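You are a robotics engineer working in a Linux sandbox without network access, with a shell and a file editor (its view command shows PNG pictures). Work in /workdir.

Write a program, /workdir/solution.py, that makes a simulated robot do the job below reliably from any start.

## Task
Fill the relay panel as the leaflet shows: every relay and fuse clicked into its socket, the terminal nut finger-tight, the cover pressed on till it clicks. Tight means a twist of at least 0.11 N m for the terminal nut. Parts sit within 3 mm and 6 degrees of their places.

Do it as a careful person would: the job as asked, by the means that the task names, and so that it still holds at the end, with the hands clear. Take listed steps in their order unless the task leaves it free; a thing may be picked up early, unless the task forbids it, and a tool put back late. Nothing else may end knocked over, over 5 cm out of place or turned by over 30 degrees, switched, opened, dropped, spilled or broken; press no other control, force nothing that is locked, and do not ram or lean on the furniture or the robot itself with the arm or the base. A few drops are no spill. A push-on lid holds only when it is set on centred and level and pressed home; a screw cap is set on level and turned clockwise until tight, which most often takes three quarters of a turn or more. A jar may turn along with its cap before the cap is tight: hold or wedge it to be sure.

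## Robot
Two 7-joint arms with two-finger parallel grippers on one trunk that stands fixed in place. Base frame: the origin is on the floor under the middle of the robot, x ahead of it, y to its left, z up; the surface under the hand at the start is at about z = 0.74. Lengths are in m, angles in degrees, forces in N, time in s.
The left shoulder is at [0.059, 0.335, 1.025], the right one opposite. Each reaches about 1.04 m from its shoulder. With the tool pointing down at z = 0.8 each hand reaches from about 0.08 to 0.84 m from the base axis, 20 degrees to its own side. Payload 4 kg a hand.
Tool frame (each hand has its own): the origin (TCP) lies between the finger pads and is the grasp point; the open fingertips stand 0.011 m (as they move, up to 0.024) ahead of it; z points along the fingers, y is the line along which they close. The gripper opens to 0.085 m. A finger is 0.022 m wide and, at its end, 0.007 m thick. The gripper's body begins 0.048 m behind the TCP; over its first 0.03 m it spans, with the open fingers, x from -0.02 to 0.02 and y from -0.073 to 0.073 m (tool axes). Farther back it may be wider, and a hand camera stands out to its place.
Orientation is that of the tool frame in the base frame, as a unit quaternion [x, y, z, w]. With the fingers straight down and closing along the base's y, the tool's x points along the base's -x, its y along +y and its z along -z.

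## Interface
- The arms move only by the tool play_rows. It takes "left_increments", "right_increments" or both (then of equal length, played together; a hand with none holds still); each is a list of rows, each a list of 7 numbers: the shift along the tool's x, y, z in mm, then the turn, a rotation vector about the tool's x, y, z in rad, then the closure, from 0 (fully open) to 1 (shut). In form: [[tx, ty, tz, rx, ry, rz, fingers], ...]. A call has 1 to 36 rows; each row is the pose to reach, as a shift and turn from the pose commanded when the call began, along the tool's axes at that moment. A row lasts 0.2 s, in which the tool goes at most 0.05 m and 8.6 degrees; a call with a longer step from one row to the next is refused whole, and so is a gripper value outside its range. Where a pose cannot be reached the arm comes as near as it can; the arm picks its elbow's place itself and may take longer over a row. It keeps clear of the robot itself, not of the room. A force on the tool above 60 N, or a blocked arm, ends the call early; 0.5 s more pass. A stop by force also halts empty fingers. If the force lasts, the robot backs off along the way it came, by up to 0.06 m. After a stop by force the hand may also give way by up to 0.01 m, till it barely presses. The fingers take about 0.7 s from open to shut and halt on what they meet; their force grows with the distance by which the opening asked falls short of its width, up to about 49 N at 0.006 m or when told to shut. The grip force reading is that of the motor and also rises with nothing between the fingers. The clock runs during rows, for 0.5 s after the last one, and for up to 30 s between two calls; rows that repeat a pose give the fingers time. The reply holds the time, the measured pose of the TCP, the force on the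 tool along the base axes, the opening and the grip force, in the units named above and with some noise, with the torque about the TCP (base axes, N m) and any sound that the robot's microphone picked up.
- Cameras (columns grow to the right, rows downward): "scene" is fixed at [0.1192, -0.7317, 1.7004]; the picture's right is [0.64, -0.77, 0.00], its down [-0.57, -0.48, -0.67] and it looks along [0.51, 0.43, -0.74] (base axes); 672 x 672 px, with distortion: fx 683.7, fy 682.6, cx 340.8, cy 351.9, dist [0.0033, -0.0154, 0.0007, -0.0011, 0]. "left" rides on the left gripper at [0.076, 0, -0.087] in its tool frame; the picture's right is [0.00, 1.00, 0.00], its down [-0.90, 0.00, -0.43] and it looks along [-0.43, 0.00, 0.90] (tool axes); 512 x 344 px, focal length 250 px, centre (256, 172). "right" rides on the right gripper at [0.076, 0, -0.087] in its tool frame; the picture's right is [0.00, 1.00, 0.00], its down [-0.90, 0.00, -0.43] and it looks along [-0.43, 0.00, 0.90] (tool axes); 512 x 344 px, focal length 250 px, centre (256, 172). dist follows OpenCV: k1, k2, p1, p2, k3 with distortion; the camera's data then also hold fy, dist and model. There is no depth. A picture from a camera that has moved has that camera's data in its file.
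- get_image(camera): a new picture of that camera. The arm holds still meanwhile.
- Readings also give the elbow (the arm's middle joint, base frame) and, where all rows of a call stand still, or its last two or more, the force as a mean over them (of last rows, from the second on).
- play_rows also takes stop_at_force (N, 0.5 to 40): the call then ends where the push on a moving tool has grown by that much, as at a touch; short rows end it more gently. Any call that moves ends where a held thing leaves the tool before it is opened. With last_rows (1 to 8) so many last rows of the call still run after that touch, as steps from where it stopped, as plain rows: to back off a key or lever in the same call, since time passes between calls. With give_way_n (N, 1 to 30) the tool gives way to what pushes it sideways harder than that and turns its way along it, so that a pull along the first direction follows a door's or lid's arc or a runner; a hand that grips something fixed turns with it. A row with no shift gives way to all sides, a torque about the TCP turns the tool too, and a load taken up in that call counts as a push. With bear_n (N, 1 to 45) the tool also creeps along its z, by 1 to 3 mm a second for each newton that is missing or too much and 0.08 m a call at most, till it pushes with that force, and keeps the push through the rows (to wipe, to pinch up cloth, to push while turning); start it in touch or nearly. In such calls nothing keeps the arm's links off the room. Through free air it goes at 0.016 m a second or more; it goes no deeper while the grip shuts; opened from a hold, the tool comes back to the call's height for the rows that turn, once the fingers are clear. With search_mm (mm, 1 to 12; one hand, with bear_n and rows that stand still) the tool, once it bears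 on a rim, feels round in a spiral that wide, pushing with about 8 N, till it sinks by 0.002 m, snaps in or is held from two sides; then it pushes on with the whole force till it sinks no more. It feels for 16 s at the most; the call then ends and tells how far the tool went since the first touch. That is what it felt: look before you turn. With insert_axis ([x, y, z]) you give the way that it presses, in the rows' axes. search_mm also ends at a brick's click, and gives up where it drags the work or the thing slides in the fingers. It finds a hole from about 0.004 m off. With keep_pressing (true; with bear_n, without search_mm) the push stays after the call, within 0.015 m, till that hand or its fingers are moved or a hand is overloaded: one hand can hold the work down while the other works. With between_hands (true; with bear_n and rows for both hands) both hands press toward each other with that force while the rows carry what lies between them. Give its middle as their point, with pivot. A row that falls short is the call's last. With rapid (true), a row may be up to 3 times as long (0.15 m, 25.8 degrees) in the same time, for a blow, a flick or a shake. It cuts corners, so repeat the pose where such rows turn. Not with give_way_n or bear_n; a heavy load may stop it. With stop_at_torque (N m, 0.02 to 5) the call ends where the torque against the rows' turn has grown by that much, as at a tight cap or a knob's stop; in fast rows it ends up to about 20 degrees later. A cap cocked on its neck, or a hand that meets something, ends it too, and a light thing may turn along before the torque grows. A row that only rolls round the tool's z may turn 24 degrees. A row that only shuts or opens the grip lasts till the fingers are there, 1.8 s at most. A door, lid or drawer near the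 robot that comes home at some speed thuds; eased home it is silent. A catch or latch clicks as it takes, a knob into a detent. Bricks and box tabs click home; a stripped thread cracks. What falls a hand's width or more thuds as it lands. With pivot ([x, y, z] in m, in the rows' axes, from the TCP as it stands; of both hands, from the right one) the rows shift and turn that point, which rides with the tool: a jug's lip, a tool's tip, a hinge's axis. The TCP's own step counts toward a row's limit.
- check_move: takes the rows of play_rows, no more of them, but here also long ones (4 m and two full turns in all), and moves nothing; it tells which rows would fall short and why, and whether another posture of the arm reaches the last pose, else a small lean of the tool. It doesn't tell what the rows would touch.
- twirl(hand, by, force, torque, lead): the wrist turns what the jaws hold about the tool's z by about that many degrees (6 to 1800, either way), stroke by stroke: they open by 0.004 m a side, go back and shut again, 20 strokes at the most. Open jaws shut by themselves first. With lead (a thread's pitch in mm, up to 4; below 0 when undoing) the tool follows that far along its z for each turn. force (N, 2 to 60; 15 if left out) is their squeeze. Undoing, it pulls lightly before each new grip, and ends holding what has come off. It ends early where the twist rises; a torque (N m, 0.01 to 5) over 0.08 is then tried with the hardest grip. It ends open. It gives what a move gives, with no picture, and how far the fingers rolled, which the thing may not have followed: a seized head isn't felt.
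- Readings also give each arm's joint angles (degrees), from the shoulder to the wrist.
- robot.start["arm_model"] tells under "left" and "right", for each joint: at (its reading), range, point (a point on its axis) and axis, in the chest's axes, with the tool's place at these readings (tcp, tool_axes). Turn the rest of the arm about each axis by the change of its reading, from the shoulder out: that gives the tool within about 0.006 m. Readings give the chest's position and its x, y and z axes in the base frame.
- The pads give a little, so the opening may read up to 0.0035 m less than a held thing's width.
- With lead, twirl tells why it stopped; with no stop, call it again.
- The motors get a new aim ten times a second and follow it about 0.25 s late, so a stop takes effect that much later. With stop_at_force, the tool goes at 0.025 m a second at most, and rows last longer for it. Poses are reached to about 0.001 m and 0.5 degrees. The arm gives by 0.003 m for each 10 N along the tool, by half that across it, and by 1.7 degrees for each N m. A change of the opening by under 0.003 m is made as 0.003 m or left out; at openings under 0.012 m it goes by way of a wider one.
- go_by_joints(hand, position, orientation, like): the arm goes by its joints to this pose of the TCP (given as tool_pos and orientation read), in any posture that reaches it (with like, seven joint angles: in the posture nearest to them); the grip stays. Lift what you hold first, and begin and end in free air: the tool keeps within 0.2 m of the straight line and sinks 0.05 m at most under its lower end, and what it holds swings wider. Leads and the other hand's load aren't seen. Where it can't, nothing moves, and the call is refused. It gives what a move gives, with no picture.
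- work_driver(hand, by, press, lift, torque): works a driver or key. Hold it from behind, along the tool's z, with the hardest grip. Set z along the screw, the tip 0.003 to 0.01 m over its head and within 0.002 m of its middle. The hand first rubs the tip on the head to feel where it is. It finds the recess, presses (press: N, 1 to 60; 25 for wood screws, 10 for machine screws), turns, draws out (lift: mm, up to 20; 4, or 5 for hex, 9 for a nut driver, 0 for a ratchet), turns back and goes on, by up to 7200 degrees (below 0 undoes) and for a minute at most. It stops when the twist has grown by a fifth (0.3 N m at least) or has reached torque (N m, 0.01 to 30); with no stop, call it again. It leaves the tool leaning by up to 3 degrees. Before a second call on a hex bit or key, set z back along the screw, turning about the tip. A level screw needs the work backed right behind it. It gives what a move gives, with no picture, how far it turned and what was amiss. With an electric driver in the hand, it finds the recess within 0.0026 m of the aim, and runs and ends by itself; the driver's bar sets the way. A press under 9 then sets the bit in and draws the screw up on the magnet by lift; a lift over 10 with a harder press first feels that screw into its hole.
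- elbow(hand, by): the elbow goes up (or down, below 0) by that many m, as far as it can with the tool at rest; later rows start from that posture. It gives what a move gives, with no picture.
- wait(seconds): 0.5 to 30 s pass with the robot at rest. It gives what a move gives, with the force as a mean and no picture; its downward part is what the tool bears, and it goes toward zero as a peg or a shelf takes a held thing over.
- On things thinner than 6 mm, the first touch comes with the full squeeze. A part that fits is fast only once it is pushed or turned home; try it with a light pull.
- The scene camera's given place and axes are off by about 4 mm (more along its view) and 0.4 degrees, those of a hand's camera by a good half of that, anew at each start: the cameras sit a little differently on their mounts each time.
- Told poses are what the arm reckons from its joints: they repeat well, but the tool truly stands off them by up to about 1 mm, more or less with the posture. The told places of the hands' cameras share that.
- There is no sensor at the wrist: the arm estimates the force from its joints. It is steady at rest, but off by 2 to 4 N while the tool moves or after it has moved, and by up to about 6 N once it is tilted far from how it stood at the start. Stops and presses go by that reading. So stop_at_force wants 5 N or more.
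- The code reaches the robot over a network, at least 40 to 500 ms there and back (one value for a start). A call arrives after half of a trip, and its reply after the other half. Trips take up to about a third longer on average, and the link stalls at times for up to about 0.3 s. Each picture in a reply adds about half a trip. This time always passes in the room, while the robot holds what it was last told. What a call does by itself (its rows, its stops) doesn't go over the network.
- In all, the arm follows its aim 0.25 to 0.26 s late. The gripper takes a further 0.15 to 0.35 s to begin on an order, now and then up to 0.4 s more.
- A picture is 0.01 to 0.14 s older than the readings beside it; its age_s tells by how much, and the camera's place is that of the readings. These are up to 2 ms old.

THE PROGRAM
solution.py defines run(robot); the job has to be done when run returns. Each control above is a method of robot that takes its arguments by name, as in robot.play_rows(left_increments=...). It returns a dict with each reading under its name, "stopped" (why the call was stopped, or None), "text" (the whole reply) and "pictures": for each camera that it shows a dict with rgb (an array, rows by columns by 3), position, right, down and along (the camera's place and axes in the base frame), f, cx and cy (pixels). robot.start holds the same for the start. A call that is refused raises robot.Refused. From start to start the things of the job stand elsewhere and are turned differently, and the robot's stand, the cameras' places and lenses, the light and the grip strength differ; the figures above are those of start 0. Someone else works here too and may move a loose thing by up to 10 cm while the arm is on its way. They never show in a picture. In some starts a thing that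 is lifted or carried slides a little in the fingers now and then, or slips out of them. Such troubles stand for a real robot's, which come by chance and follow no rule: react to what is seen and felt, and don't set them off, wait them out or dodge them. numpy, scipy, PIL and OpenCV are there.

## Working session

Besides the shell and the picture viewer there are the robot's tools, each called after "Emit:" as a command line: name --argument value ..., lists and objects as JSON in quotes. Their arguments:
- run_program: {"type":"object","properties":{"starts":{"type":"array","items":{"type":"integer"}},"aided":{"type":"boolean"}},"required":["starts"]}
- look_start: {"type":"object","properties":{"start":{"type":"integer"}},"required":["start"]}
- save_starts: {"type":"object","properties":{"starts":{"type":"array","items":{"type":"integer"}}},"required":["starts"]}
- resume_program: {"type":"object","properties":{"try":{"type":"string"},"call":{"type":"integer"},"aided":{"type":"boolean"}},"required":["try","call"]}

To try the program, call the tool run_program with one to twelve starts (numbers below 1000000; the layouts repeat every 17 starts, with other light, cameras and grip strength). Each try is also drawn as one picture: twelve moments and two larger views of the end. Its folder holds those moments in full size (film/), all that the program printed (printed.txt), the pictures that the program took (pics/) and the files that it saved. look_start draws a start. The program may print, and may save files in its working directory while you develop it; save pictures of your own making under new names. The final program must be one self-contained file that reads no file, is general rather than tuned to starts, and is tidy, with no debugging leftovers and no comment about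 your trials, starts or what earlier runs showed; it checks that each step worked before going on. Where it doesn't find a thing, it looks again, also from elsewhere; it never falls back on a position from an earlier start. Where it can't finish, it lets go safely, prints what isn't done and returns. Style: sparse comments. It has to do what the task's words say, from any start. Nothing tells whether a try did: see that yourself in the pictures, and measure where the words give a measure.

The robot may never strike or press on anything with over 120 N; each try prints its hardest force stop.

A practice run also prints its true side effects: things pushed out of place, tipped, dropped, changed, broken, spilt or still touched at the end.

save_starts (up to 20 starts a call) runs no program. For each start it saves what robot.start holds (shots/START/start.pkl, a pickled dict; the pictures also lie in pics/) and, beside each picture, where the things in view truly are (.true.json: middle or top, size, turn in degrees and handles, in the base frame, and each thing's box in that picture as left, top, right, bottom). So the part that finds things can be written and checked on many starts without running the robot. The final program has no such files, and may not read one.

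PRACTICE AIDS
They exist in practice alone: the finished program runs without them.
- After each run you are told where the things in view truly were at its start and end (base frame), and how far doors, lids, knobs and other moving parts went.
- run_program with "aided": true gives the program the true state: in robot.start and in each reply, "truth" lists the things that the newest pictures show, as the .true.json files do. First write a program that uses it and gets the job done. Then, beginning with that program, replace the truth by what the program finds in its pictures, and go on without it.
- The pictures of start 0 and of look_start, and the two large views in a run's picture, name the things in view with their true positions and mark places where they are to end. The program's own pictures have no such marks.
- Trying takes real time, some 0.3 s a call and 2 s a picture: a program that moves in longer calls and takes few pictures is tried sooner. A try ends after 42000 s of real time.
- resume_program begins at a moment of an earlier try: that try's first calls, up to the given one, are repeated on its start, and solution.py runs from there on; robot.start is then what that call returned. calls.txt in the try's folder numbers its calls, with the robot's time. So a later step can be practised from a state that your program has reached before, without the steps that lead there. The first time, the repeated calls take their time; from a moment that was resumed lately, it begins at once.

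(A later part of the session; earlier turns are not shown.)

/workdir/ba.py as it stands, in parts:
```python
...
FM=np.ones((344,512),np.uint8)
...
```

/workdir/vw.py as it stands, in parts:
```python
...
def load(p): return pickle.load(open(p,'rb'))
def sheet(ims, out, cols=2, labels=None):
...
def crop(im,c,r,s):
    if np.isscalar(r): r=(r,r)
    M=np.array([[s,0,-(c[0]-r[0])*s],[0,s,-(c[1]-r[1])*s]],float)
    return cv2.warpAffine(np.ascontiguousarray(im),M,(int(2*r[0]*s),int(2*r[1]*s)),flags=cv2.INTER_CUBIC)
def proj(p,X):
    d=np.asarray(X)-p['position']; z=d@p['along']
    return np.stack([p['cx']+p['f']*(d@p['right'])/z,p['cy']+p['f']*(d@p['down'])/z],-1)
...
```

```bash
cd /workdir && cat vw.py ba.py && cat src/explore_base.py && ls runs data shots/0 shots/0/pics v
```

```text
import pickle, sys, numpy as np, cv2
def load(p): return pickle.load(open(p,'rb'))
def sheet(ims, out, cols=2, labels=None):
    h=max(i.shape[0] for i in ims); w=max(i.shape[1] for i in ims)
    rows=(len(ims)+cols-1)//cols
    W=np.zeros((rows*h,cols*w,3),np.uint8)
    for k,i in enumerate(ims):
        i=np.ascontiguousarray(i).copy()
        if labels is not None: cv2.putText(i,str(labels[k]),(3,14),0,0.5,(255,255,0),1,cv2.LINE_AA)
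        W[(k//cols)*h:(k//cols)*h+i.shape[0],(k%cols)*w:(k%cols)*w+i.shape[1]]=i
    cv2.imwrite(out,W[...,::-1])
def crop(im,c,r,s):
    if np.isscalar(r): r=(r,r)
    M=np.array([[s,0,-(c[0]-r[0])*s],[0,s,-(c[1]-r[1])*s]],float)
    return cv2.warpAffine(np.ascontiguousarray(im),M,(int(2*r[0]*s),int(2*r[1]*s)),flags=cv2.INTER_CUBIC)
def proj(p,X):
    d=np.asarray(X)-p['position']; z=d@p['along']
    return np.stack([p['cx']+p['f']*(d@p['right'])/z,p['cy']+p['f']*(d@p['down'])/z],-1)
def rect(p,x0,x1,y0,y1,z,res):
    xs=np.arange(x1,x0,-res); ys=np.arange(y1,y0,-res)
    X,Y=np.meshgrid(xs,ys,indexing='ij')
    uv=proj(p,np.stack([X,Y,np.full_like(X,z)],-1)).astype(np.float32)
    return cv2.remap(np.ascontiguousarray(p['rgb']),uv[...,0],uv[...,1],cv2.INTER_CUBIC)
def ray(p,u,v):
    d=p['along']+p['right']*(u-p['cx'])/p['f']+p['down']*(v-p['cy'])/p['f']; return d/np.linalg.norm(d)
def tri(obs):
    A=np.zeros((3,3));b=np.zeros(3)
    for p,u,v in obs:
        d=ray(p,u,v);M=np.eye(3)-np.outer(d,d);A+=M;b+=M@p['position']
    X=np.linalg.solve(A,b)
    return X,[np.round(proj(p,X)-(u,v),1) for p,u,v in obs]
import numpy as np, cv2, pickle
from scipy.optimize import least_squares
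from scipy.spatial.transform import Rotation as Rot
from vw import *
def pose(R,p):
    T=np.eye(4);T[:3,:3]=R;T[:3,3]=p;return T
def ex(v): return pose(Rot.from_rotvec(v[3:6]).as_matrix(),v[:3])
def camT(p): return pose(np.column_stack([p['right'],p['down'],p['along']]),p['position'])
def rectE(cx,cy,hx,hy,z,n=(4,4),inset=.8):
    o=[]
    for s in(-1,1):
        for t in np.linspace(-inset,inset,n[1]): o.append([cx+s*hx,cy+t*hy,z,0,1,0])
        for t in np.linspace(-inset,inset,n[0]): o.append([cx+t*hx,cy+s*hy,z,1,0,0])
    return o
def circE(cx,cy,r,z,n=16):
    return [[cx+r*np.cos(a),cy+r*np.sin(a),z,-np.sin(a),np.cos(a),0] for a in np.linspace(0,2*np.pi,n,endpoint=False)]
def blocked(P,C,boxes,eps=6e-4):
    D=C-P; out=np.zeros(len(P),bool)
    for lo,hi in boxes:
        a=(np.array(lo)+eps-P)/D;b=(np.array(hi)-eps-P)/D
        t0=np.minimum(a,b).max(1);t1=np.maximum(a,b).min(1)
        out|=(t1>t0)&(t1>0)&(t0<1)
    return out
FM=np.ones((344,512),np.uint8)
for s in(1,-1):
    cv2.fillPoly(FM,[np.array([(256-s*(256-x),y) for x,y in[(138,210),(172,210),(174,252),(142,318),(145,344),(0,344),(0,292),(60,282),(108,238)]],np.int32)],0)
def pr(T,f,k1,X):
    c=(X-T[:3,3])@T[:3,:3]; n=c[:,:2]/c[:,2:]; n=n*(1+k1*(n**2).sum(1,keepdims=True))
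    return n*f+(256,172)
def fit(S,model,d0,fixed=(),iters=(5,3,2,2,1.5),draw=None,perview=True,hw=1,out='v/a.png',zoom=None):
    d=dict(d0); names=[k for k in d if k not in fixed]
    ims=[cv2.GaussianBlur(p['rgb'].astype(np.float32),(0,0),.6) for p in S]
    cams=sorted({p['cam'] for p in S})
    he=np.zeros((len(cams),8)); pv=np.zeros((len(S),6))
    def geo(d,he,pv):
        E,boxes=model(d); E=np.array(E)*[.001,.001,.001,1,1,1]
        M=ex(np.array([d['X']*.001,d['Y']*.001,d['Z']*.001,*np.radians([d.get('RX',0),d.get('RY',0),d['A']])]))
        Ts=[np.linalg.inv(M)@camT(p)@ex(he[cams.index(p['cam']),:6]*.001+pv[i]*.001) for i,p in enumerate(S)]
        return E,[(np.array(a)*.001,np.array(b)*.001) for a,b in boxes],Ts
    for r in iters:
        E,boxes,Ts=geo(d,he,pv); obs=[]
        for p,im,T in zip(S,ims,Ts):
            h=he[cams.index(p['cam'])]; f=p['f']+h[6]; k1=h[7]*.001
            uv=pr(T,f,k1,E[:,:3]); t=pr(T,f,k1,E[:,:3]+1e-4*E[:,3:])-uv; n=t[:,::-1]*(1,-1); n/=np.linalg.norm(n,axis=1)[:,None]+1e-12
            ok=(uv>4).all(1)&(uv<(507,339)).all(1)&~blocked(E[:,:3],T[:3,3],boxes)&(((E[:,:3]-T[:3,3])@T[:3,2])>0.02)
            ok[ok]&=FM[uv[ok,1].astype(int),uv[ok,0].astype(int)]>0
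            ix=np.nonzero(ok)[0]
            if len(ix)==0: obs.append((ix,np.zeros((0,2)),np.zeros((0,2)),np.zeros(0))); continue
            s=np.arange(-r-1,r+1.01,.25); Q=(uv[ix,None]+s[None,:,None]*n[ix,None]).astype(np.float32)
            I=cv2.remap(im,Q[...,0],Q[...,1],cv2.INTER_CUBIC); g=np.linalg.norm(I[:,4:]-I[:,:-4],axis=2); s=s[2:-2]
            pk=(g[:,1:-1]>g[:,2:])&(g[:,1:-1]>=g[:,:-2])
            sc=np.where(pk,np.minimum(g[:,1:-1],25)*np.exp(-.5*(s[1:-1]/r*1.5)**2),0); j=sc.argmax(1)+1; a=np.arange(len(ix))
            off=s[j]+.25*.5*(g[a,j-1]-g[a,j+1])/(g[a,j-1]-2*g[a,j]+g[a,j+1]-1e-9)
            good=sc.max(1)>4
            obs.append((ix[good],(uv[ix]+off[:,None]*n[ix])[good],n[ix][good],np.minimum(g[a,j],25)[good]/25))
        def res(x):
            dd=dict(d); dd.update(zip(names,x)); k=len(names); h=x[k:k+he.size].reshape(he.shape); v=x[k+he.size:].reshape(-1,6) if perview else pv
            E,_,Ts=geo(dd,h,v); o=[]
            for p,T,(ix,q,n,w) in zip(S,Ts,obs):
                hh=h[cams.index(p['cam'])]
                o.append(((pr(T,p['f']+hh[6],hh[7]*.001,E[ix,:3])-q)*n).sum(1)*w)
            return np.concatenate(o+[(hw*h/[10,10,10,15,15,15,3,10]).ravel(),(v/[.7,.7,.7,2,2,2]*.5).ravel(),(x[:k]-[d0[n] for n in names])*.03])
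        x=np.r_[[d[k] for k in names],he.ravel(),pv.ravel() if perview else []]
        sol=least_squares(res,x,loss='soft_l1',f_scale=.3,max_nfev=8); x=sol.x; k=len(names)
        d.update(zip(names,x)); he=x[k:k+he.size].reshape(he.shape)
        if perview: pv=x[k+he.size:].reshape(-1,6)
        if r==iters[-1]: print('r',r,'n',sum(len(o[0]) for o in obs),'med',np.median(np.abs(sol.fun)).round(3))
    print({k:round(float(v),2) for k,v in d.items()}); print('he',he.round(1))
    res=[]
    if draw:
        E,boxes,Ts=geo(d,he,pv)
        for i in draw:
            p=S[i];h=he[cams.index(p['cam'])]
            ok=~blocked(E[:,:3],Ts[i][:3,3],boxes); U=pr(Ts[i],p['f']+h[6],h[7]*.001,E[ok,:3])
            c,r,s=(U.mean(0),zoom,200/zoom) if zoom else ((256,172),(256,172),1.5)
            im=crop(p['rgb'],c,r,s)
            for u in U: cv2.circle(im,tuple(np.clip((u-c+r)*s*16,-1e6,1e6).astype(int)),12,(0,255,255),-1,cv2.LINE_AA,4)
            res.append(im)
    return d,res
def fixcam(p,h):
    T=camT(p)@ex(np.array(h)*.001); q=dict(p); q['right'],q['down'],q['along'],q['position']=T[:3].T; return q
def boxE(lo,hi,n=5,inset=.75):
    lo=np.array(lo,float);hi=np.array(hi,float);c=(lo+hi)/2;h=(hi-lo)/2;o=[]
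    for a in range(3):
        b,e=(a+1)%3,(a+2)%3
        for s in(-1,1):
            for u in(-1,1):
                for t in np.linspace(-inset,inset,n):
                    v=np.zeros(3);v[a]=t;v[b]=s;v[e]=u; o.append([*(c+v*h),*np.eye(3)[a]])
    return o
import math, pickle, time
import numpy as np
from scipy.spatial.transform import Rotation as Rot

def pose(R, p):
    T = np.eye(4); T[:3, :3] = R; T[:3, 3] = p
    return T
def unit(v):
    v = np.asarray(v, float); return v / np.linalg.norm(v)
def frame(z, x):
    z = unit(z); y = unit(np.cross(z, x)); return np.column_stack([np.cross(y, z), y, z])
CAM = pose(np.array([[0, 1, 0], [-0.9026, 0, -0.4305], [-0.4305, 0, 0.9026]]).T, [0.076, 0, -0.087])

class Kin:
    def __init__(s, start, side):
        m = start['arm_model'][side]
        A = np.array(start['chest axes'], float).T; c = np.array(start['chest position'])
        s.at = np.radians(m['at']); s.lim = np.radians(m['range'])
        s.P = np.array(m['point']) @ A.T + c
        s.W = np.array(m['axis']) @ A.T; s.W /= np.linalg.norm(s.W, axis=1)[:, None]
        s.T0 = pose(Rot.from_matrix(A @ np.array(m['tool_axes']).T).as_matrix(), A @ m['tcp'] + c)
        s.K = [np.array([[0, -w[2], w[1]], [w[2], 0, -w[0]], [-w[1], w[0], 0]]) for w in s.W]
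        s.K2 = [k @ k for k in s.K]
    def fk(s, q):
        R = np.eye(3); t = np.zeros(3); P = np.empty((7, 3)); W = np.empty((7, 3))
        for i in range(7):
            P[i] = R @ s.P[i] + t; W[i] = R @ s.W[i]
            d = q[i] - s.at[i]
            R = R @ (np.eye(3) + math.sin(d) * s.K[i] + (1 - math.cos(d)) * s.K2[i])
            t = P[i] - R @ s.P[i]
        return pose(R, t) @ s.T0, P, W
    def ik(s, T, q0, pref):
        q = np.array(q0, float)
        for it in range(80):
            F, P, W = s.fk(q)
            e = np.r_[T[:3, 3] - F[:3, 3], 0.3 * Rot.from_matrix(T[:3, :3] @ F[:3, :3].T).as_rotvec()]
            J = np.vstack([np.cross(W, F[:3, 3] - P).T, 0.3 * W.T])
            Ji = J.T @ np.linalg.inv(J @ J.T + 1e-4 * np.eye(6))
            dq = Ji @ e
            if it < 50:
                g = (pref - q) * np.array([.3, .3, .5, 0, .1, 0, 0])
                dq += g - Ji @ (J @ g)
            q += dq * min(1, 0.4 / max(1e-9, np.abs(dq).max()))
            q[6] = (q[6] + np.pi) % (2 * np.pi) - np.pi
            q[:6] = np.clip(q[:6], s.lim[:6, 0] + .04, s.lim[:6, 1] - .04)
        return q, np.linalg.norm(e)

class Bot:
    def __init__(s, robot):
        s.r = robot; s.last = robot.start; s.shots = []
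        s.kin = {h: Kin(robot.start, h) for h in ('left', 'right')}
        s.grip = {'left': 0., 'right': 0.}
    def T(s, h):
        return pose(Rot.from_quat(s.last[h + '_orientation']).as_matrix(), s.last[h + '_tool_pos'])
    def q(s, h):
        return np.radians(s.last[h + '_joint angles'])
    def go(s, h, T):
        q, e = s.kin[h].ik(T, s.q(h), s.kin[h].at)
        t = time.time(); c = s.last['clock']
        try:
            s.last = s.r.go_by_joints(hand=h, position=T[:3, 3].tolist(), orientation=Rot.from_matrix(T[:3, :3]).as_quat().tolist(), like=np.degrees(q).tolist())
        except s.r.Refused as x:
            print('refused', h, T[:3, 3], e, np.degrees(q).round(), x); return False
        D = np.linalg.inv(s.T(h)) @ T
        print('go', h, T[:3, 3].round(3), 'ik', round(e, 4), np.degrees(q).round(), np.degrees(s.q(h)).round(), 'err', (D[:3, 3] * 1000).round(1), np.degrees(Rot.from_matrix(D[:3, :3]).as_rotvec()).round(2), s.last['stopped'], 'dt', round(s.last['clock'] - c, 1), round(time.time() - t, 1))
        return True
    def move(s, h, T, grip=None, step=0.03, hold=0, **kw):
        if grip is not None: s.grip[h] = grip
        D = np.linalg.inv(s.T(h)) @ T
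        r = Rot.from_matrix(D[:3, :3]).as_rotvec(); p = D[:3, 3]
        n = int(min(36 - hold, max(1, math.ceil(np.linalg.norm(p) / step), math.ceil(np.linalg.norm(r) / 0.13))))
        rows = [[*(p * 1000 * k / n), *(r * k / n), s.grip[h]] for k in list(range(1, n + 1)) + [n] * hold]
        s.last = s.r.play_rows(**{h + '_increments': rows}, **kw)
        return s.last
    def shot(s, h, tag=''):
        t = time.time()
        r = s.r.get_image(camera=h); print('shot', len(s.shots), round(time.time()-t,1), list(r.keys()) if not s.shots else '')
        p = dict(r['pictures'][h]); p['cam'] = h; p['tag'] = tag
        p['T'] = {k: s.T(k) for k in ('left', 'right')}; p['truth'] = r.get('truth')
        p['width'] = {k: s.last[k + '_gripper_width'] for k in ('left', 'right')}
        p['q'] = {k: s.q(k) for k in ('left', 'right')}
        s.shots.append(p)
        return p
    def look(s, h, at, frm, up=(-1, 0, 0), tag=''):
        z = unit(np.array(at) - frm); x = unit(np.cross(-np.array(up, float), z)); y = np.cross(z, x)
        T = pose(np.column_stack([x, y, z]), frm) @ np.linalg.inv(CAM)
        if s.go(h, T): return s.shot(h, tag)
    def save(s, name='shots.pkl'):
        pickle.dump(s.shots, open(name, 'wb'))
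def down(x, y, z, yaw=180):
    return pose(frame([0, 0, -1], [math.cos(math.radians(yaw)), math.sin(math.radians(yaw)), 0]), [x, y, z])
def tr(x=0, y=0, z=0): return pose(np.eye(3), [x, y, z])
def rz(a): return pose(Rot.from_euler('z', a, degrees=True).as_matrix(), [0, 0, 0])
def ry(a): return pose(Rot.from_euler('y', a, degrees=True).as_matrix(), [0, 0, 0])
def rx(a): return pose(Rot.from_euler('x', a, degrees=True).as_matrix(), [0, 0, 0])
def cl(w): return 1 - w / 0.085
def rep(b, h, tag, T=None):
    r = b.last; e = ''
    if T is not None:
        D = np.linalg.inv(T) @ b.T(h); e = (D[:3, 3] * 1000).round(1), np.degrees(Rot.from_matrix(D[:3, :3]).as_rotvec()).round(1)
    extra = [l for l in r['text'].split('\n') if not l.startswith(('left', 'right', 'chest', 'clock'))]
    print(tag, r['clock'], r[h + '_tool_pos'], 'F', r[h + '_contact_force'], 'w', r[h + '_gripper_width'], r[h + '_grasp_force'], e, r['stopped'], extra)
data:
survey0.pkl
survey1.pkl
survey10.pkl
survey11.pkl
survey12.pkl
survey13.pkl
survey14.pkl
survey15.pkl
survey16.pkl
survey2.pkl
survey3.pkl
survey4.pkl
survey5.pkl
survey6.pkl
survey7.pkl
survey8.pkl
survey9.pkl

runs:
002_start0
003_start0
004_start0
005_start0
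006_start0
006_start1
006_start2
006_start3
006_start4
006_start5
006_start6
006_start7
006_start8
007_start10
007_start11
007_start12
007_start13
007_start14
007_start15
007_start16
007_start9

shots/0:
pics
start.pkl

shots/0/pics:
000_left.json
000_left.png
000_left.true.json
000_right.json
000_right.png
000_right.true.json
000_scene.json
000_scene.png
000_scene.true.json

v:
a.png
b.png
leaf.png
sc0.png
sc1.png
sc2.png
sc3.png
```

```bash
cd /workdir && cat t1.py && python -c "
from vw import *
S=load('data/survey3.pkl')
sheet([p['rgb'] for p in S[:11]],'v/a.png',3,list(range(11)))
import json
print(json.dumps(S[6]['truth'])[:1500])
"
```

```text
from ba import *
S5=load('data/survey5.pkl'); print([t for p in S5 for t in p['truth'] if 'leaf' in t['name']][:1])
A=load('runs/003_start0/shots.pkl'); B=load('runs/005_start0/shots.pkl'); C=load('data/survey0.pkl')
def panel(d):
    E=rectE(0,0,82,150,d['wz'],(14,24),.95); Bx=[((-82,-150,0),(82,150,d['wz'])),((-67,-130,0),(67,130,28))]
    for k in range(5):
        y=14+(2-k)*46
        for x in(-39,0):
            E+=rectE(x,y,6.6,17.6,43,(2,5),.7); Bx.append(((x-6.6,y-17.6,0),(x+6.6,y+17.6,43)))
        x=54;E+=rectE(x,y,16,16,43,(5,5)); Bx.append(((x-16,y-16,0),(x+16,y+16,43)))
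    E+=circE(d['sx'],d['sy'],11,d['bossz'],24)
    return E,Bx
fit([A[i] for i in (1,3,5,7,8,9)]+[B[i] for i in (29,30,31)],panel,dict(X=613,Y=-210.5,Z=740,A=-.2,wz=8,sx=-20,sy=-112,bossz=44),iters=(3,2,1.5))
def tray(d):
    E=rectE(0,0,d['wx'],d['wy'],d['wz'],(14,24),.9); B=[((-d['wx'],-d['wy'],0),(d['wx'],d['wy'],d['wz']))]
    for k in range(5):
        y=d['y0']+(2-k)*d['pitch']
        for x in(d['x1'],d['x2']):
            E+=rectE(x,y,d['fx'],d['fy'],d['sz'],(2,5),.7); B.append(((x-d['fx'],y-d['fy'],0),(x+d['fx'],y+d['fy'],d['sz'])))
        x=d['x3'];E+=rectE(x,y,d['rx'],d['ry'],d['sz'],(5,5)); B.append(((x-d['rx'],y-d['ry'],0),(x+d['rx'],y+d['ry'],d['sz'])))
    return E,B
d,o=fit([A[i] for i in (27,28,29,30)]+[C[i] for i in (12,13,16,17,20,21)],tray,dict(X=610,Y=98.5,Z=740,A=0,wx=85,wy=120,wz=7,y0=0,pitch=46,x1=-62,x2=-17,x3=50,fx=6.6,fy=17.6,rx=16,ry=16,sz=20),fixed=('Z',),iters=(5,4,3,2,1.5),draw=[1,2])
out=o
out+=[cv2.resize(B[i]['rgb'],None,fx=1.5,fy=1.5,interpolation=cv2.INTER_CUBIC) for i in (30,31,28,23)]
sheet(out,'v/a.png',2)
[{"name": "grey panel relay", "centre": [0.623, 0.182, 0.762], "size": [0.028, 0.028, 0.038], "yaw": 178.0, "tilt": 90, "foot_top_z": [0.748, 0.776]}, {"name": "black panel relay", "centre": [0.623, 0.008, 0.758], "size": [0.028, 0.028, 0.038], "yaw": -102.0, "tilt": 90, "foot_top_z": [0.74, 0.776]}, {"name": "purple panel relay", "centre": [0.747, -0.127, 0.754], "size": [0.028, 0.028, 0.038], "yaw": -79.0, "tilt": 90, "foot_top_z": [0.74, 0.768]}, {"name": "black panel relay", "centre": [0.571, 0.006, 0.758], "size": [0.028, 0.028, 0.038], "yaw": 84.0, "tilt": 90, "foot_top_z": [0.74, 0.777]}, {"name": "grey panel relay", "centre": [0.442, -0.05, 0.754], "size": [0.028, 0.028, 0.038], "yaw": -119.0, "tilt": 90, "foot_top_z": [0.74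, 0.768]}, {"name": "green thirty amp fuse", "centre": [0.513, 0.038, 0.749], "size": [0.029, 0.009, 0.033], "yaw": -136.0, "tilt": 98, "foot_top_z": [0.74, 0.758]}, {"name": "blue sixty amp fuse", "centre": [0.772, 0.34, 0.744], "size": [0.029, 0.009, 0.033], "yaw": -44.0, "tilt": 87, "foot_top_z": [0.739, 0.749]}, {"name": "yellow twenty amp fuse", "centre": [0.7, 0.055, 0.749], "size": [0.029, 0.009, 0.033], "yaw": -113.0, "tilt": 65, "foot_top_z": [0.735, 0.763]}, {"name": "red fifty amp fuse", "centre": [0.55, 0.217, 0.763], "size": [0.029, 0.009, 0.033], "yaw": 1.0, "tilt": 29, "foot_top_z": [0.746, 0.78]}, {"name": "orange forty amp fuse", "centre": [0.511, -0.091, 0.744], "size": [0.029, 0.009, 0.033], "yaw": -79.0, "tilt": 87, "foot_top_z"
```

View /workdir/v/a.png

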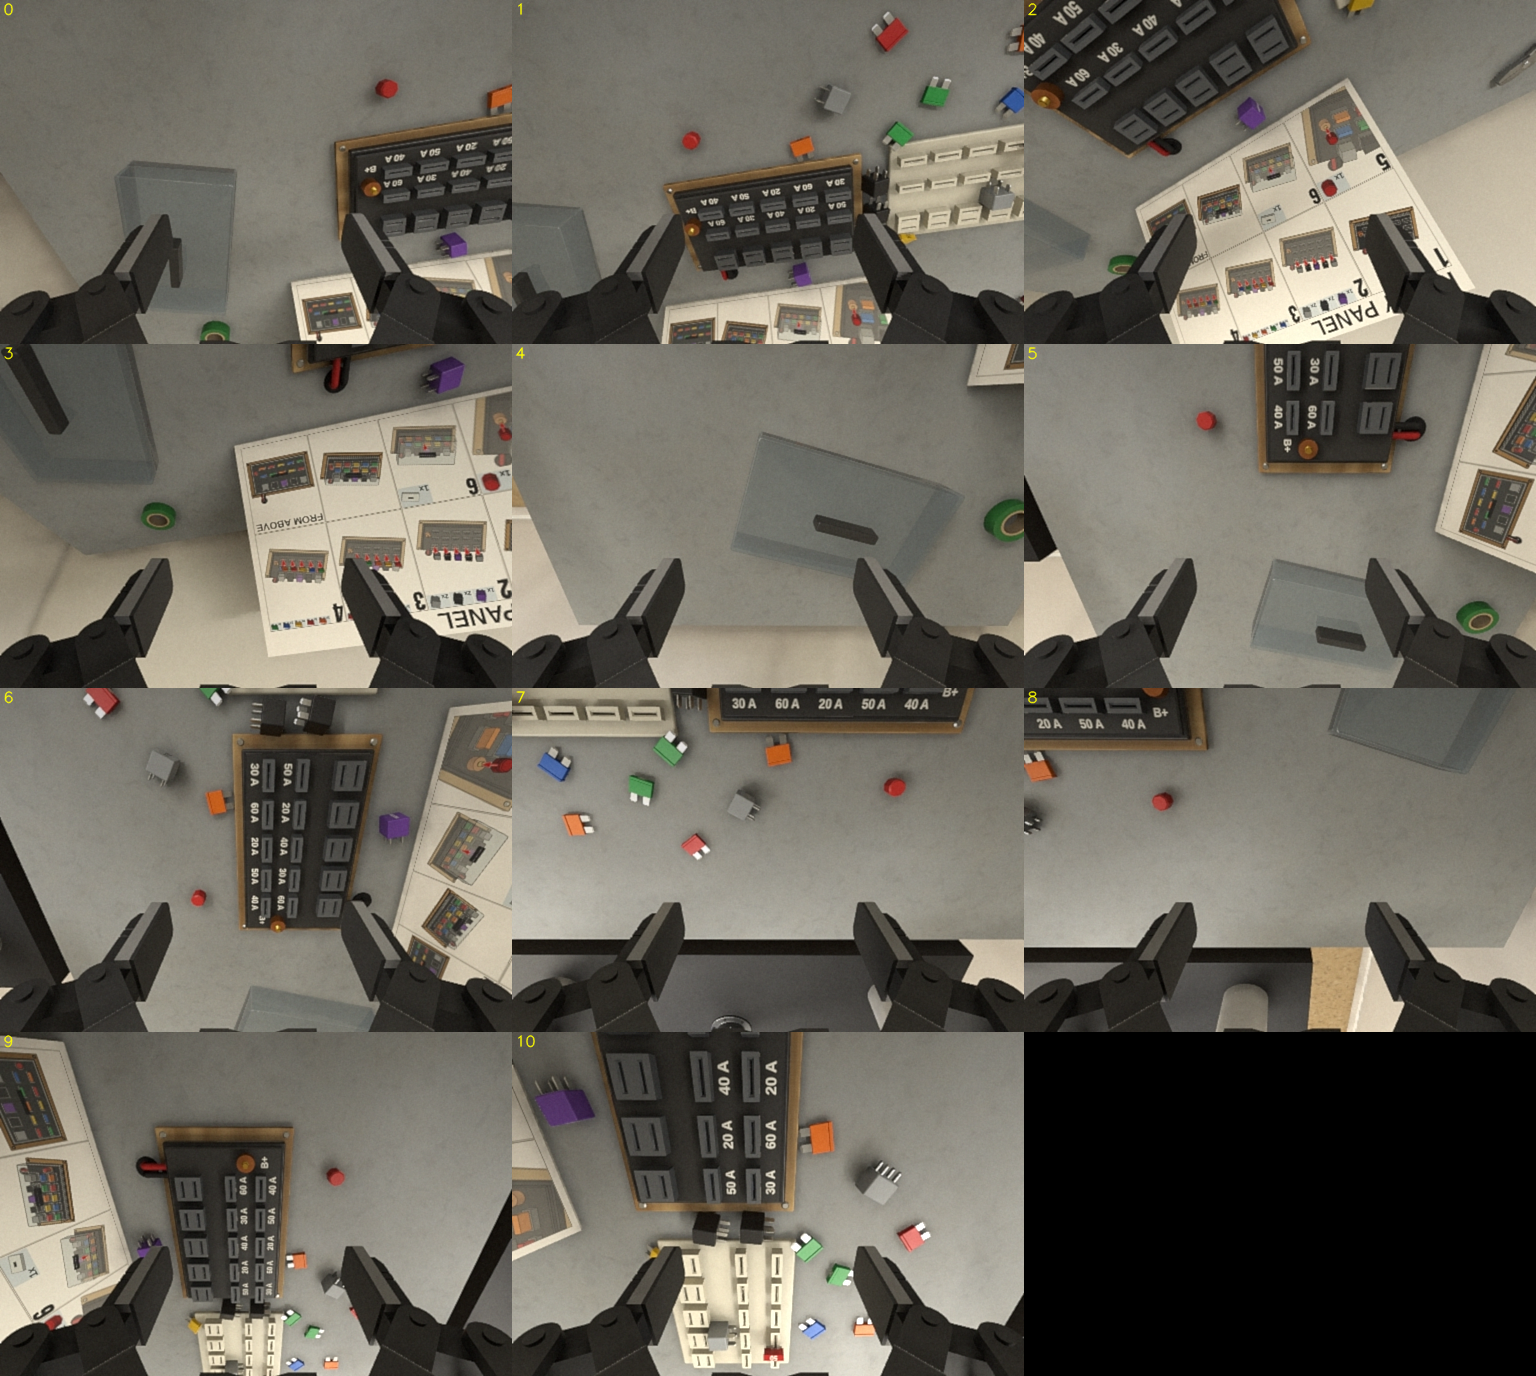

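View /workdir/start0/pics/000_scene.png

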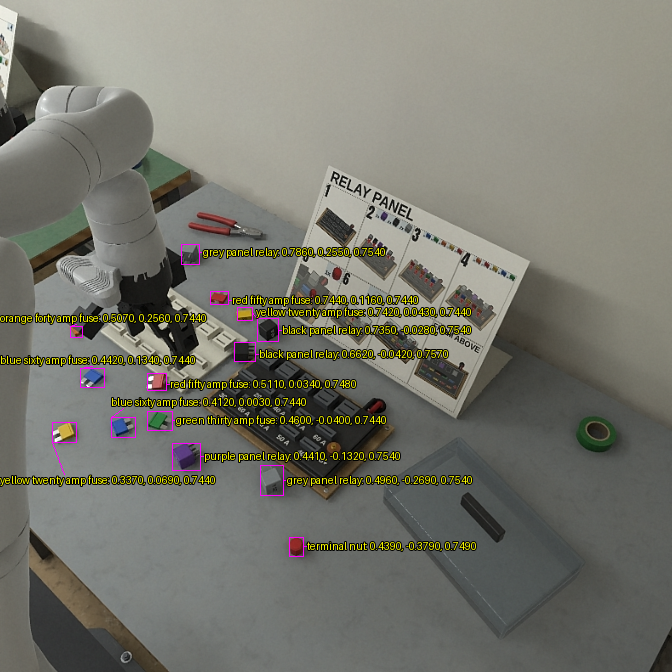

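```bash
cd /workdir && cat > t2.py <<'E'
from vw import *
from ba import FM
import collections
rows=collections.defaultdict(list)
for s in range(17):
    S=load(f'data/survey{s}.pkl')
    wb={}
    for cam in('left','right'):
        px=np.concatenate([p['rgb'][:200:4,::4].reshape(-1,3) for p in S if p['cam']==cam]).astype(float)
        m=np.median(px,0); wb[cam]=m
    hp=[np.median(np.abs(p['rgb'][:200].astype(np.float32)-cv2.GaussianBlur(p['rgb'][:200].astype(np.float32),(0,0),1.5))) for p in (S[0],S[11])]
    print(s,wb,np.round(hp,2))
    for p in S:
        im=p['rgb'].astype(np.float32)/wb[p['cam']]
        for t in p['truth']:
            n=t['name']
            if not any(k in n for k in('relay','fuse','nut')) or 'cover' in n or 'leaf' in n: continue
            u=proj(p,t['centre'])
            if 12<u[0]<500 and 12<u[1]<195:
                rows[n.split()[0]+('nut' if 'nut' in n else '')].append(crop(im.astype(np.float32),u,20,2))
out=[]
rng=np.random.default_rng(0)
for k,v in rows.items():
    print(k,len(v))
    out+=[np.clip(v[i]*110,0,255).astype(np.uint8) for i in rng.choice(len(v),18,replace=False)]
sheet(out,'v/a.png',18)
E
python t2.py
```

```text
0 {'left': array([124., 125., 119.]), 'right': array([117., 117., 113.])} [1.22 1.25]
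1 {'left': array([129., 132., 134.]), 'right': array([ 97., 103., 109.])} [0.52 1.34]
2 {'left': array([107., 107., 102.]), 'right': array([101.,  98.,  92.])} [0.81 1.26]
3 {'left': array([152., 151., 138.]), 'right': array([118., 115., 105.])} [1.22 1.19]
4 {'left': array([136., 139., 129.]), 'right': array([130., 130., 121.])} [0.69 1.82]
5 {'left': array([120., 122., 120.]), 'right': array([105., 102.,  97.])} [0.61 0.76]
6 {'left': array([121., 122., 114.]), 'right': array([111., 106.,  98.])} [0.99 1.54]
7 {'left': array([108., 103.,  90.]), 'right': array([106.,  98.,  82.])} [1.75 1.07]
8 {'left': array([127., 130., 127.]), 'right': array([115., 113., 107.])} [0.7  1.86]
9 {'left': array([117., 114., 104.]), 'right': array([111., 103.,  94.])} [1.66 1.33]
10 {'left': array([111., 111., 107.]), 'right': array([101., 101.,  99.])} [0.86 0.94]
11 {'left': array([114., 113., 115.]), 'right': array([87., 91., 93.])} [0.63 0.78]
12 {'left': array([116., 116., 105.]), 'right': array([97., 96., 92.])} [1.63 0.88]
13 {'left': array([122., 123., 122.]), 'right': array([136., 138., 139.])} [1.62 0.62]
14 {'left': array([133., 134., 133.]), 'right': array([140., 138., 135.])} [0.74 0.82]
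15 {'left': array([110., 111., 112.]), 'right': array([99., 97., 94.])} [0.76 1.62]
16 {'left': array([141., 134., 122.]), 'right': array([125., 124., 116.])} [1.3  0.59]
purple 89
grey 179
terminalnut 105
blue 198
red 186
green 190
black 161
yellow 156
orange 191
fuse 2Traceback (most recent call last):
  File "/workdir/t2.py", line 25, in <module>
    out+=[np.clip(v[i]*110,0,255).astype(np.uint8) for i in rng.choice(len(v),18,replace=False)]
                                                            ~~~~~~~~~~^^^^^^^^^^^^^^^^^^^^^^^^^
  File "numpy/random/_generator.pyx", line 920, in numpy.random._generator.Generator.choice
ValueError: Cannot take a larger sample than population when replace is False
```

View /workdir/v/a.png

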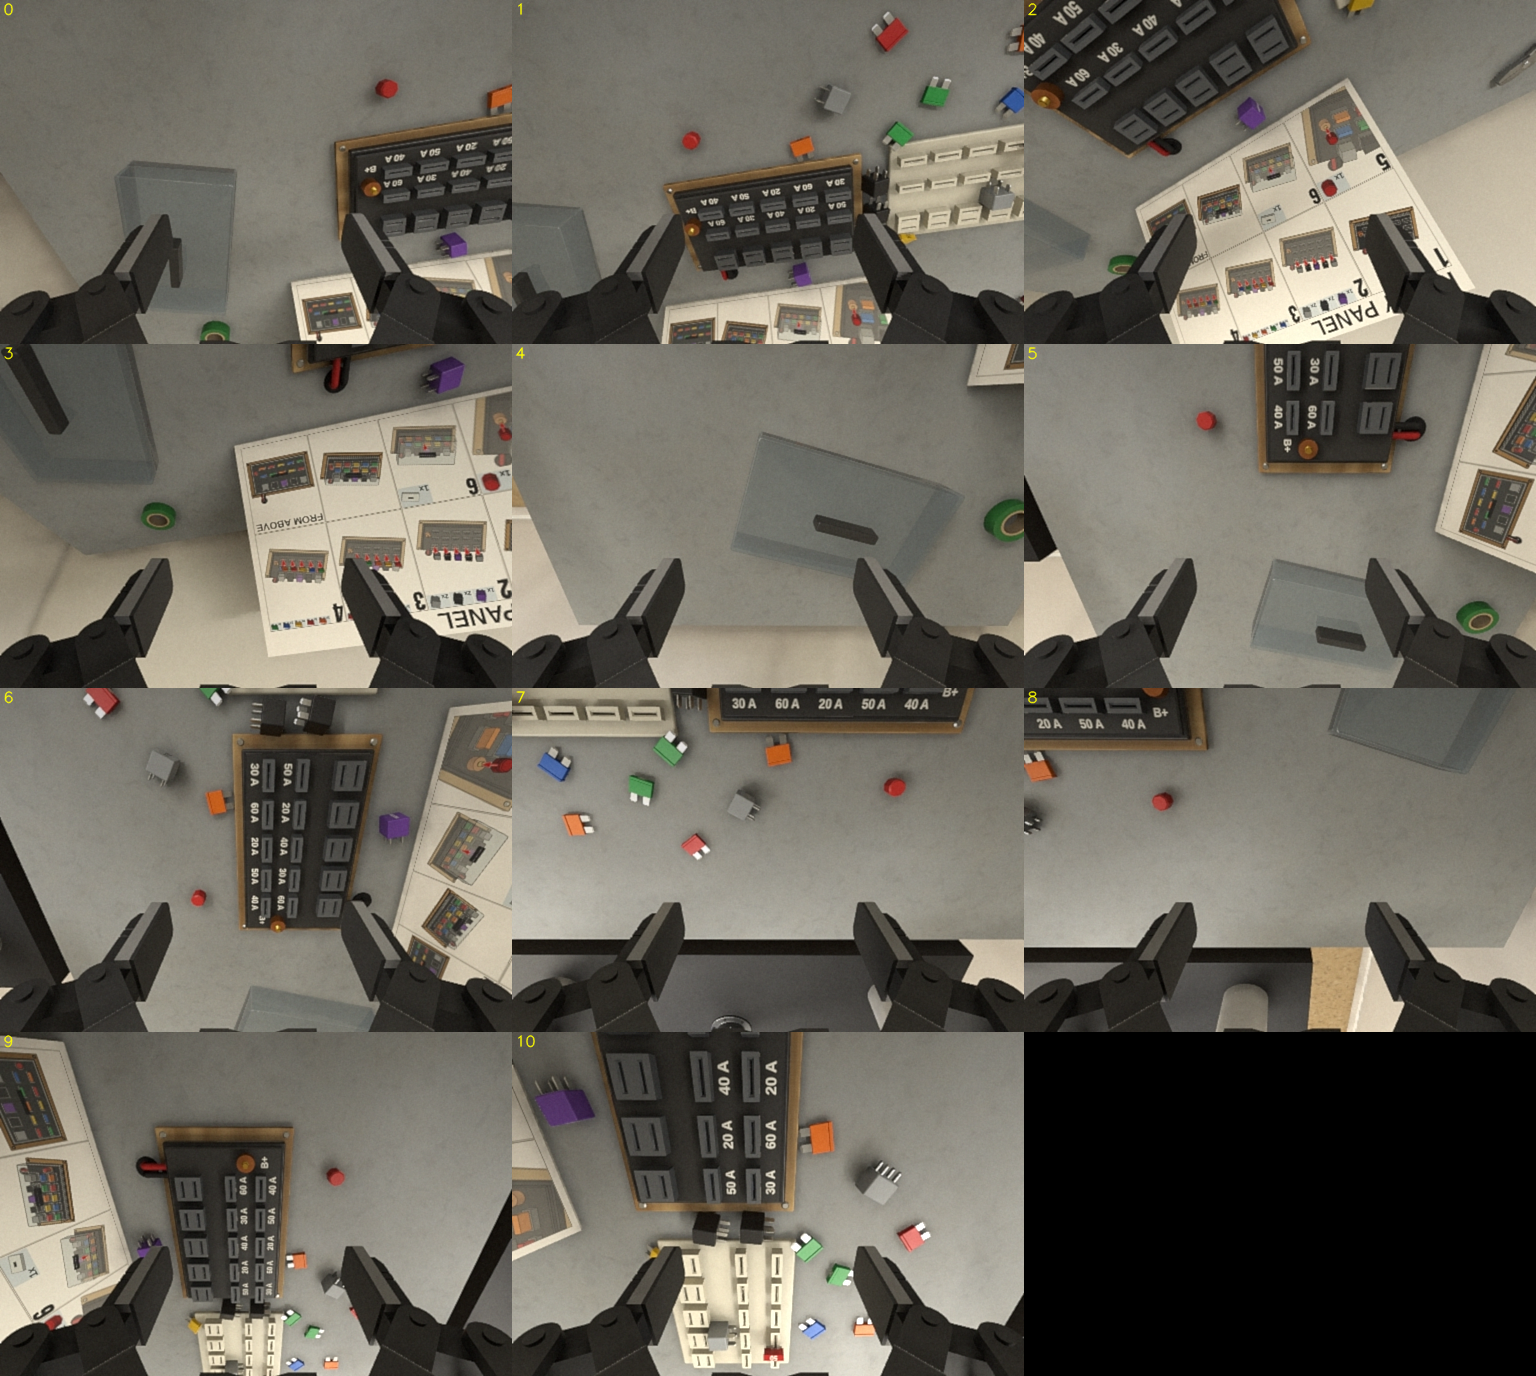

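```bash
cd /workdir && python - <<'E'
from vw import *
import collections
N=collections.defaultdict(set)
for s in range(17):
    for p in load(f'data/survey{s}.pkl'):
        for t in p['truth']: N[t['name']].add(s); 
        for t in p['truth']:
            if t['name'].startswith('fuse'): print(s,t)
for k,v in N.items(): print(k,len(v))
E
sed -i "s/    print(k,len(v))/    if len(v)<18: continue/; s/^    print(s,wb.*//" t2.py && python t2.py
```

```text
5 {'name': 'fuse and relay holder', 'centre': [0.61, 0.3, 0.75], 'size': [0.24, 0.17, 0.021], 'yaw': -90.0, 'tilt': 0, 'foot_top_z': [0.74, 0.761]}
5 {'name': 'fuse and relay holder', 'centre': [0.61, 0.3, 0.75], 'size': [0.24, 0.17, 0.021], 'yaw': -90.0, 'tilt': 0, 'foot_top_z': [0.74, 0.761]}
5 {'name': 'fuse and relay holder', 'centre': [0.61, 0.3, 0.75], 'size': [0.24, 0.17, 0.021], 'yaw': -90.0, 'tilt': 0, 'foot_top_z': [0.74, 0.761]}
5 {'name': 'fuse and relay holder', 'centre': [0.61, 0.3, 0.75], 'size': [0.24, 0.17, 0.021], 'yaw': -90.0, 'tilt': 0, 'foot_top_z': [0.74, 0.761]}
14 {'name': 'fuse and relay holder', 'centre': [0.61, 0.15, 0.75], 'size': [0.24, 0.17, 0.021], 'yaw': -90.0, 'tilt': 0, 'foot_top_z': [0.74, 0.761]}
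14 {'name': 'fuse and relay holder', 'centre': [0.61, 0.15, 0.75], 'size': [0.24, 0.17, 0.021], 'yaw': -90.0, 'tilt': 0, 'foot_top_z': [0.74, 0.761]}
grey panel relay 17
black panel relay 17
purple panel relay 17
green thirty amp fuse 17
blue sixty amp fuse 17
yellow twenty amp fuse 17
red fifty amp fuse 17
orange forty amp fuse 17
terminal nut 17
relay panel cover 5
relay panel leaflet 1
fuse and relay holder 2
```

View /workdir/v/a.png

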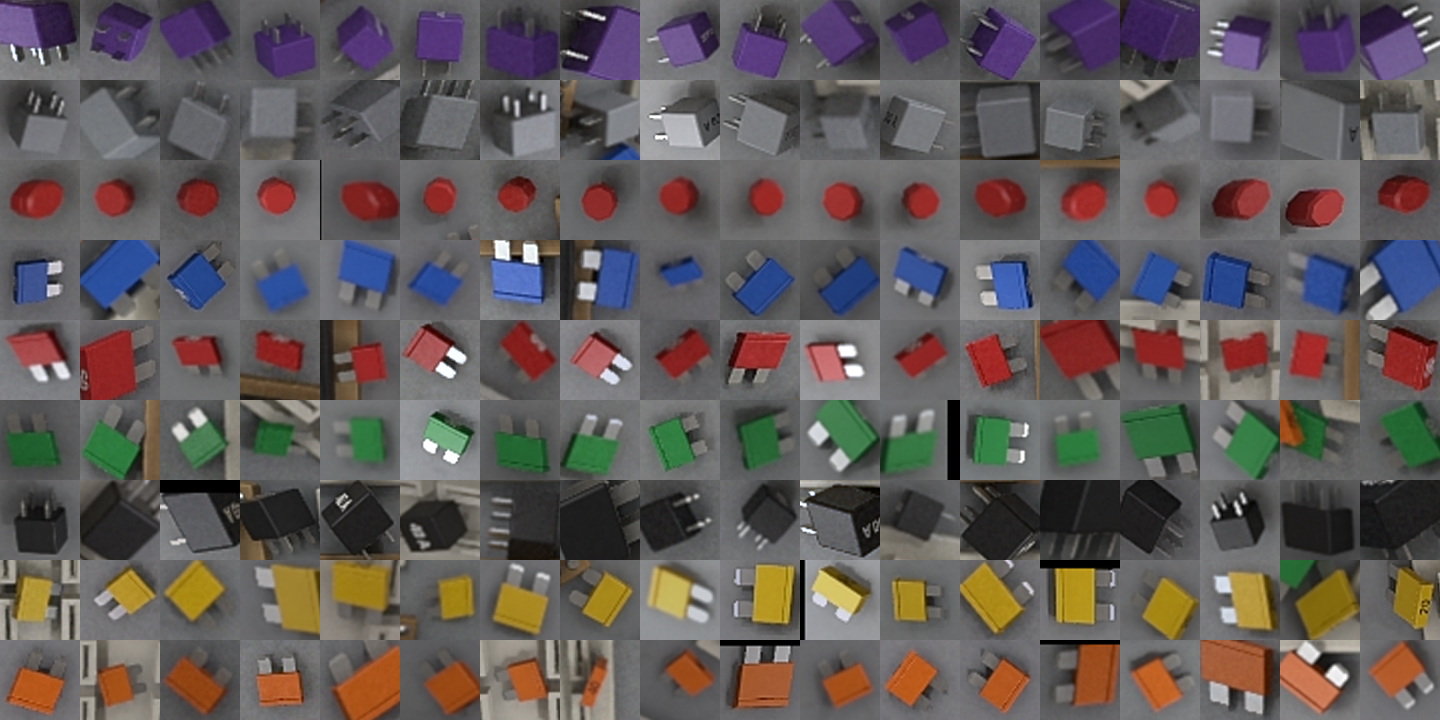

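```bash
cd /workdir && cat > t2.py <<'E'
from vw import *
import collections
import matplotlib
E
python -c "import matplotlib" ; cat > t2.py <<'E'
from vw import *
import collections
rows=collections.defaultdict(list); allpx=[]
for s in range(17):
    S=load(f'data/survey{s}.pkl')
    wb={}
    for cam in('left','right'):
        px=np.concatenate([p['rgb'][:200:4,::4].reshape(-1,3) for p in S if p['cam']==cam]).astype(float)
        m=np.median(px,0)
        for i in range(4):
            r=px/m; k=(np.abs(r/r.mean(1,keepdims=True).clip(.01)-1).max(1)<.05)&(np.abs(r.mean(1)-1)<.25); m=np.median(px[k],0)
        wb[cam]=m
    for p in S:
        im=cv2.GaussianBlur(p['rgb'].astype(np.float32)/wb[p['cam']].astype(np.float32),(0,0),.7)
        hsv=cv2.cvtColor(im,cv2.COLOR_RGB2HSV); allpx.append(hsv[:200:3,::3].reshape(-1,3))
        for t in p['truth']:
            n=t['name']
            if not any(k in n for k in('relay','fuse','nut')) or 'cover' in n or 'leaf' in n or 'hold' in n: continue
            u=proj(p,t['centre'])
            if 12<u[0]<500 and 12<u[1]<195:
                x,y=u.round().astype(int); c=im[y-1:y+2,x-1:x+2].mean((0,1))
                rows[n.split()[0]].append([*cv2.cvtColor(c[None,None],cv2.COLOR_RGB2HSV)[0,0],(c[2]-c[0])/c.mean()])
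np.set_printoptions(suppress=True,linewidth=200,precision=2)
for k,v in rows.items():
    v=np.array(v); v[:,0]=(v[:,0]+30)%360-30
    print(k,*np.percentile(v,[3,10,50,90,97],axis=0).T)
A=np.concatenate(allpx)
H=np.histogram2d(A[:,1],(A[:,0]+30)%360,bins=(100,360),range=((0,1),(0,360)))[0]
im=cv2.resize(np.clip(np.log1p(H)*28,0,255).astype(np.uint8),None,fx=4,fy=5,interpolation=0); im=cv2.applyColorMap(im,cv2.COLORMAP_JET)
for h in range(0,360,10): cv2.putText(im,str(h-30),(h*4,495),0,.35,(255,255,255))
for s in range(0,100,10): cv2.putText(im,str(s),(0,s*5+5),0,.35,(255,255,255))
cv2.imwrite('v/a.png',im)
E
python t2.py
```

```text
purple [265.64 266.49 267.75 268.66 269.13] [0.36 0.41 0.55 0.57 0.59] [0.75 0.85 1.02 1.23 1.32] [0.23 0.28 0.4  0.43 0.46]
grey [ 75.46 210.94 224.47 234.13 247.36] [0.02 0.02 0.03 0.04 0.05] [0.59 0.73 1.02 1.2  1.36] [-0.01  0.02  0.03  0.05  0.05]
terminal [0.23 0.54 1.43 2.17 2.43] [0.54 0.62 0.73 0.76 0.76] [1.13 1.19 1.34 1.48 1.57] [-1.53 -1.51 -1.39 -1.04 -0.84]
blue [220.12 220.42 221.59 224.36 224.86] [0.47 0.51 0.69 0.74 0.75] [1.06 1.15 1.32 1.58 1.72] [0.65 0.73 1.12 1.26 1.28]
red [-1.42 -0.79  0.44  1.28  2.  ] [0.44 0.51 0.73 0.77 0.78] [1.05 1.17 1.33 1.55 1.69] [-1.62 -1.57 -1.42 -0.75 -0.61]
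green [129.39 130.24 131.75 133.05 133.46] [0.33 0.43 0.6  0.65 0.67] [0.83 0.88 1.04 1.23 1.37] [0.07 0.1  0.18 0.22 0.24]
black [-21.98 -14.46  29.6  302.89 324.17] [0.01 0.02 0.03 0.07 0.09] [0.19 0.27 0.35 0.64 0.8 ] [-0.1  -0.07 -0.02  0.01  0.02]
yellow [43.18 44.37 46.   46.85 47.6 ] [0.52 0.62 0.81 0.87 0.89] [1.18 1.35 1.54 1.71 1.85] [-1.4  -1.35 -1.21 -0.85 -0.67]
orange [18.13 19.29 22.46 23.65 24.05] [0.58 0.62 0.81 0.85 0.86] [1.25 1.32 1.55 1.78 1.97] [-1.6  -1.58 -1.44 -0.95 -0.86]Traceback (most recent call last):
  File "<string>", line 1, in <module>
    import matplotlib
ModuleNotFoundError: No module named 'matplotlib'
```

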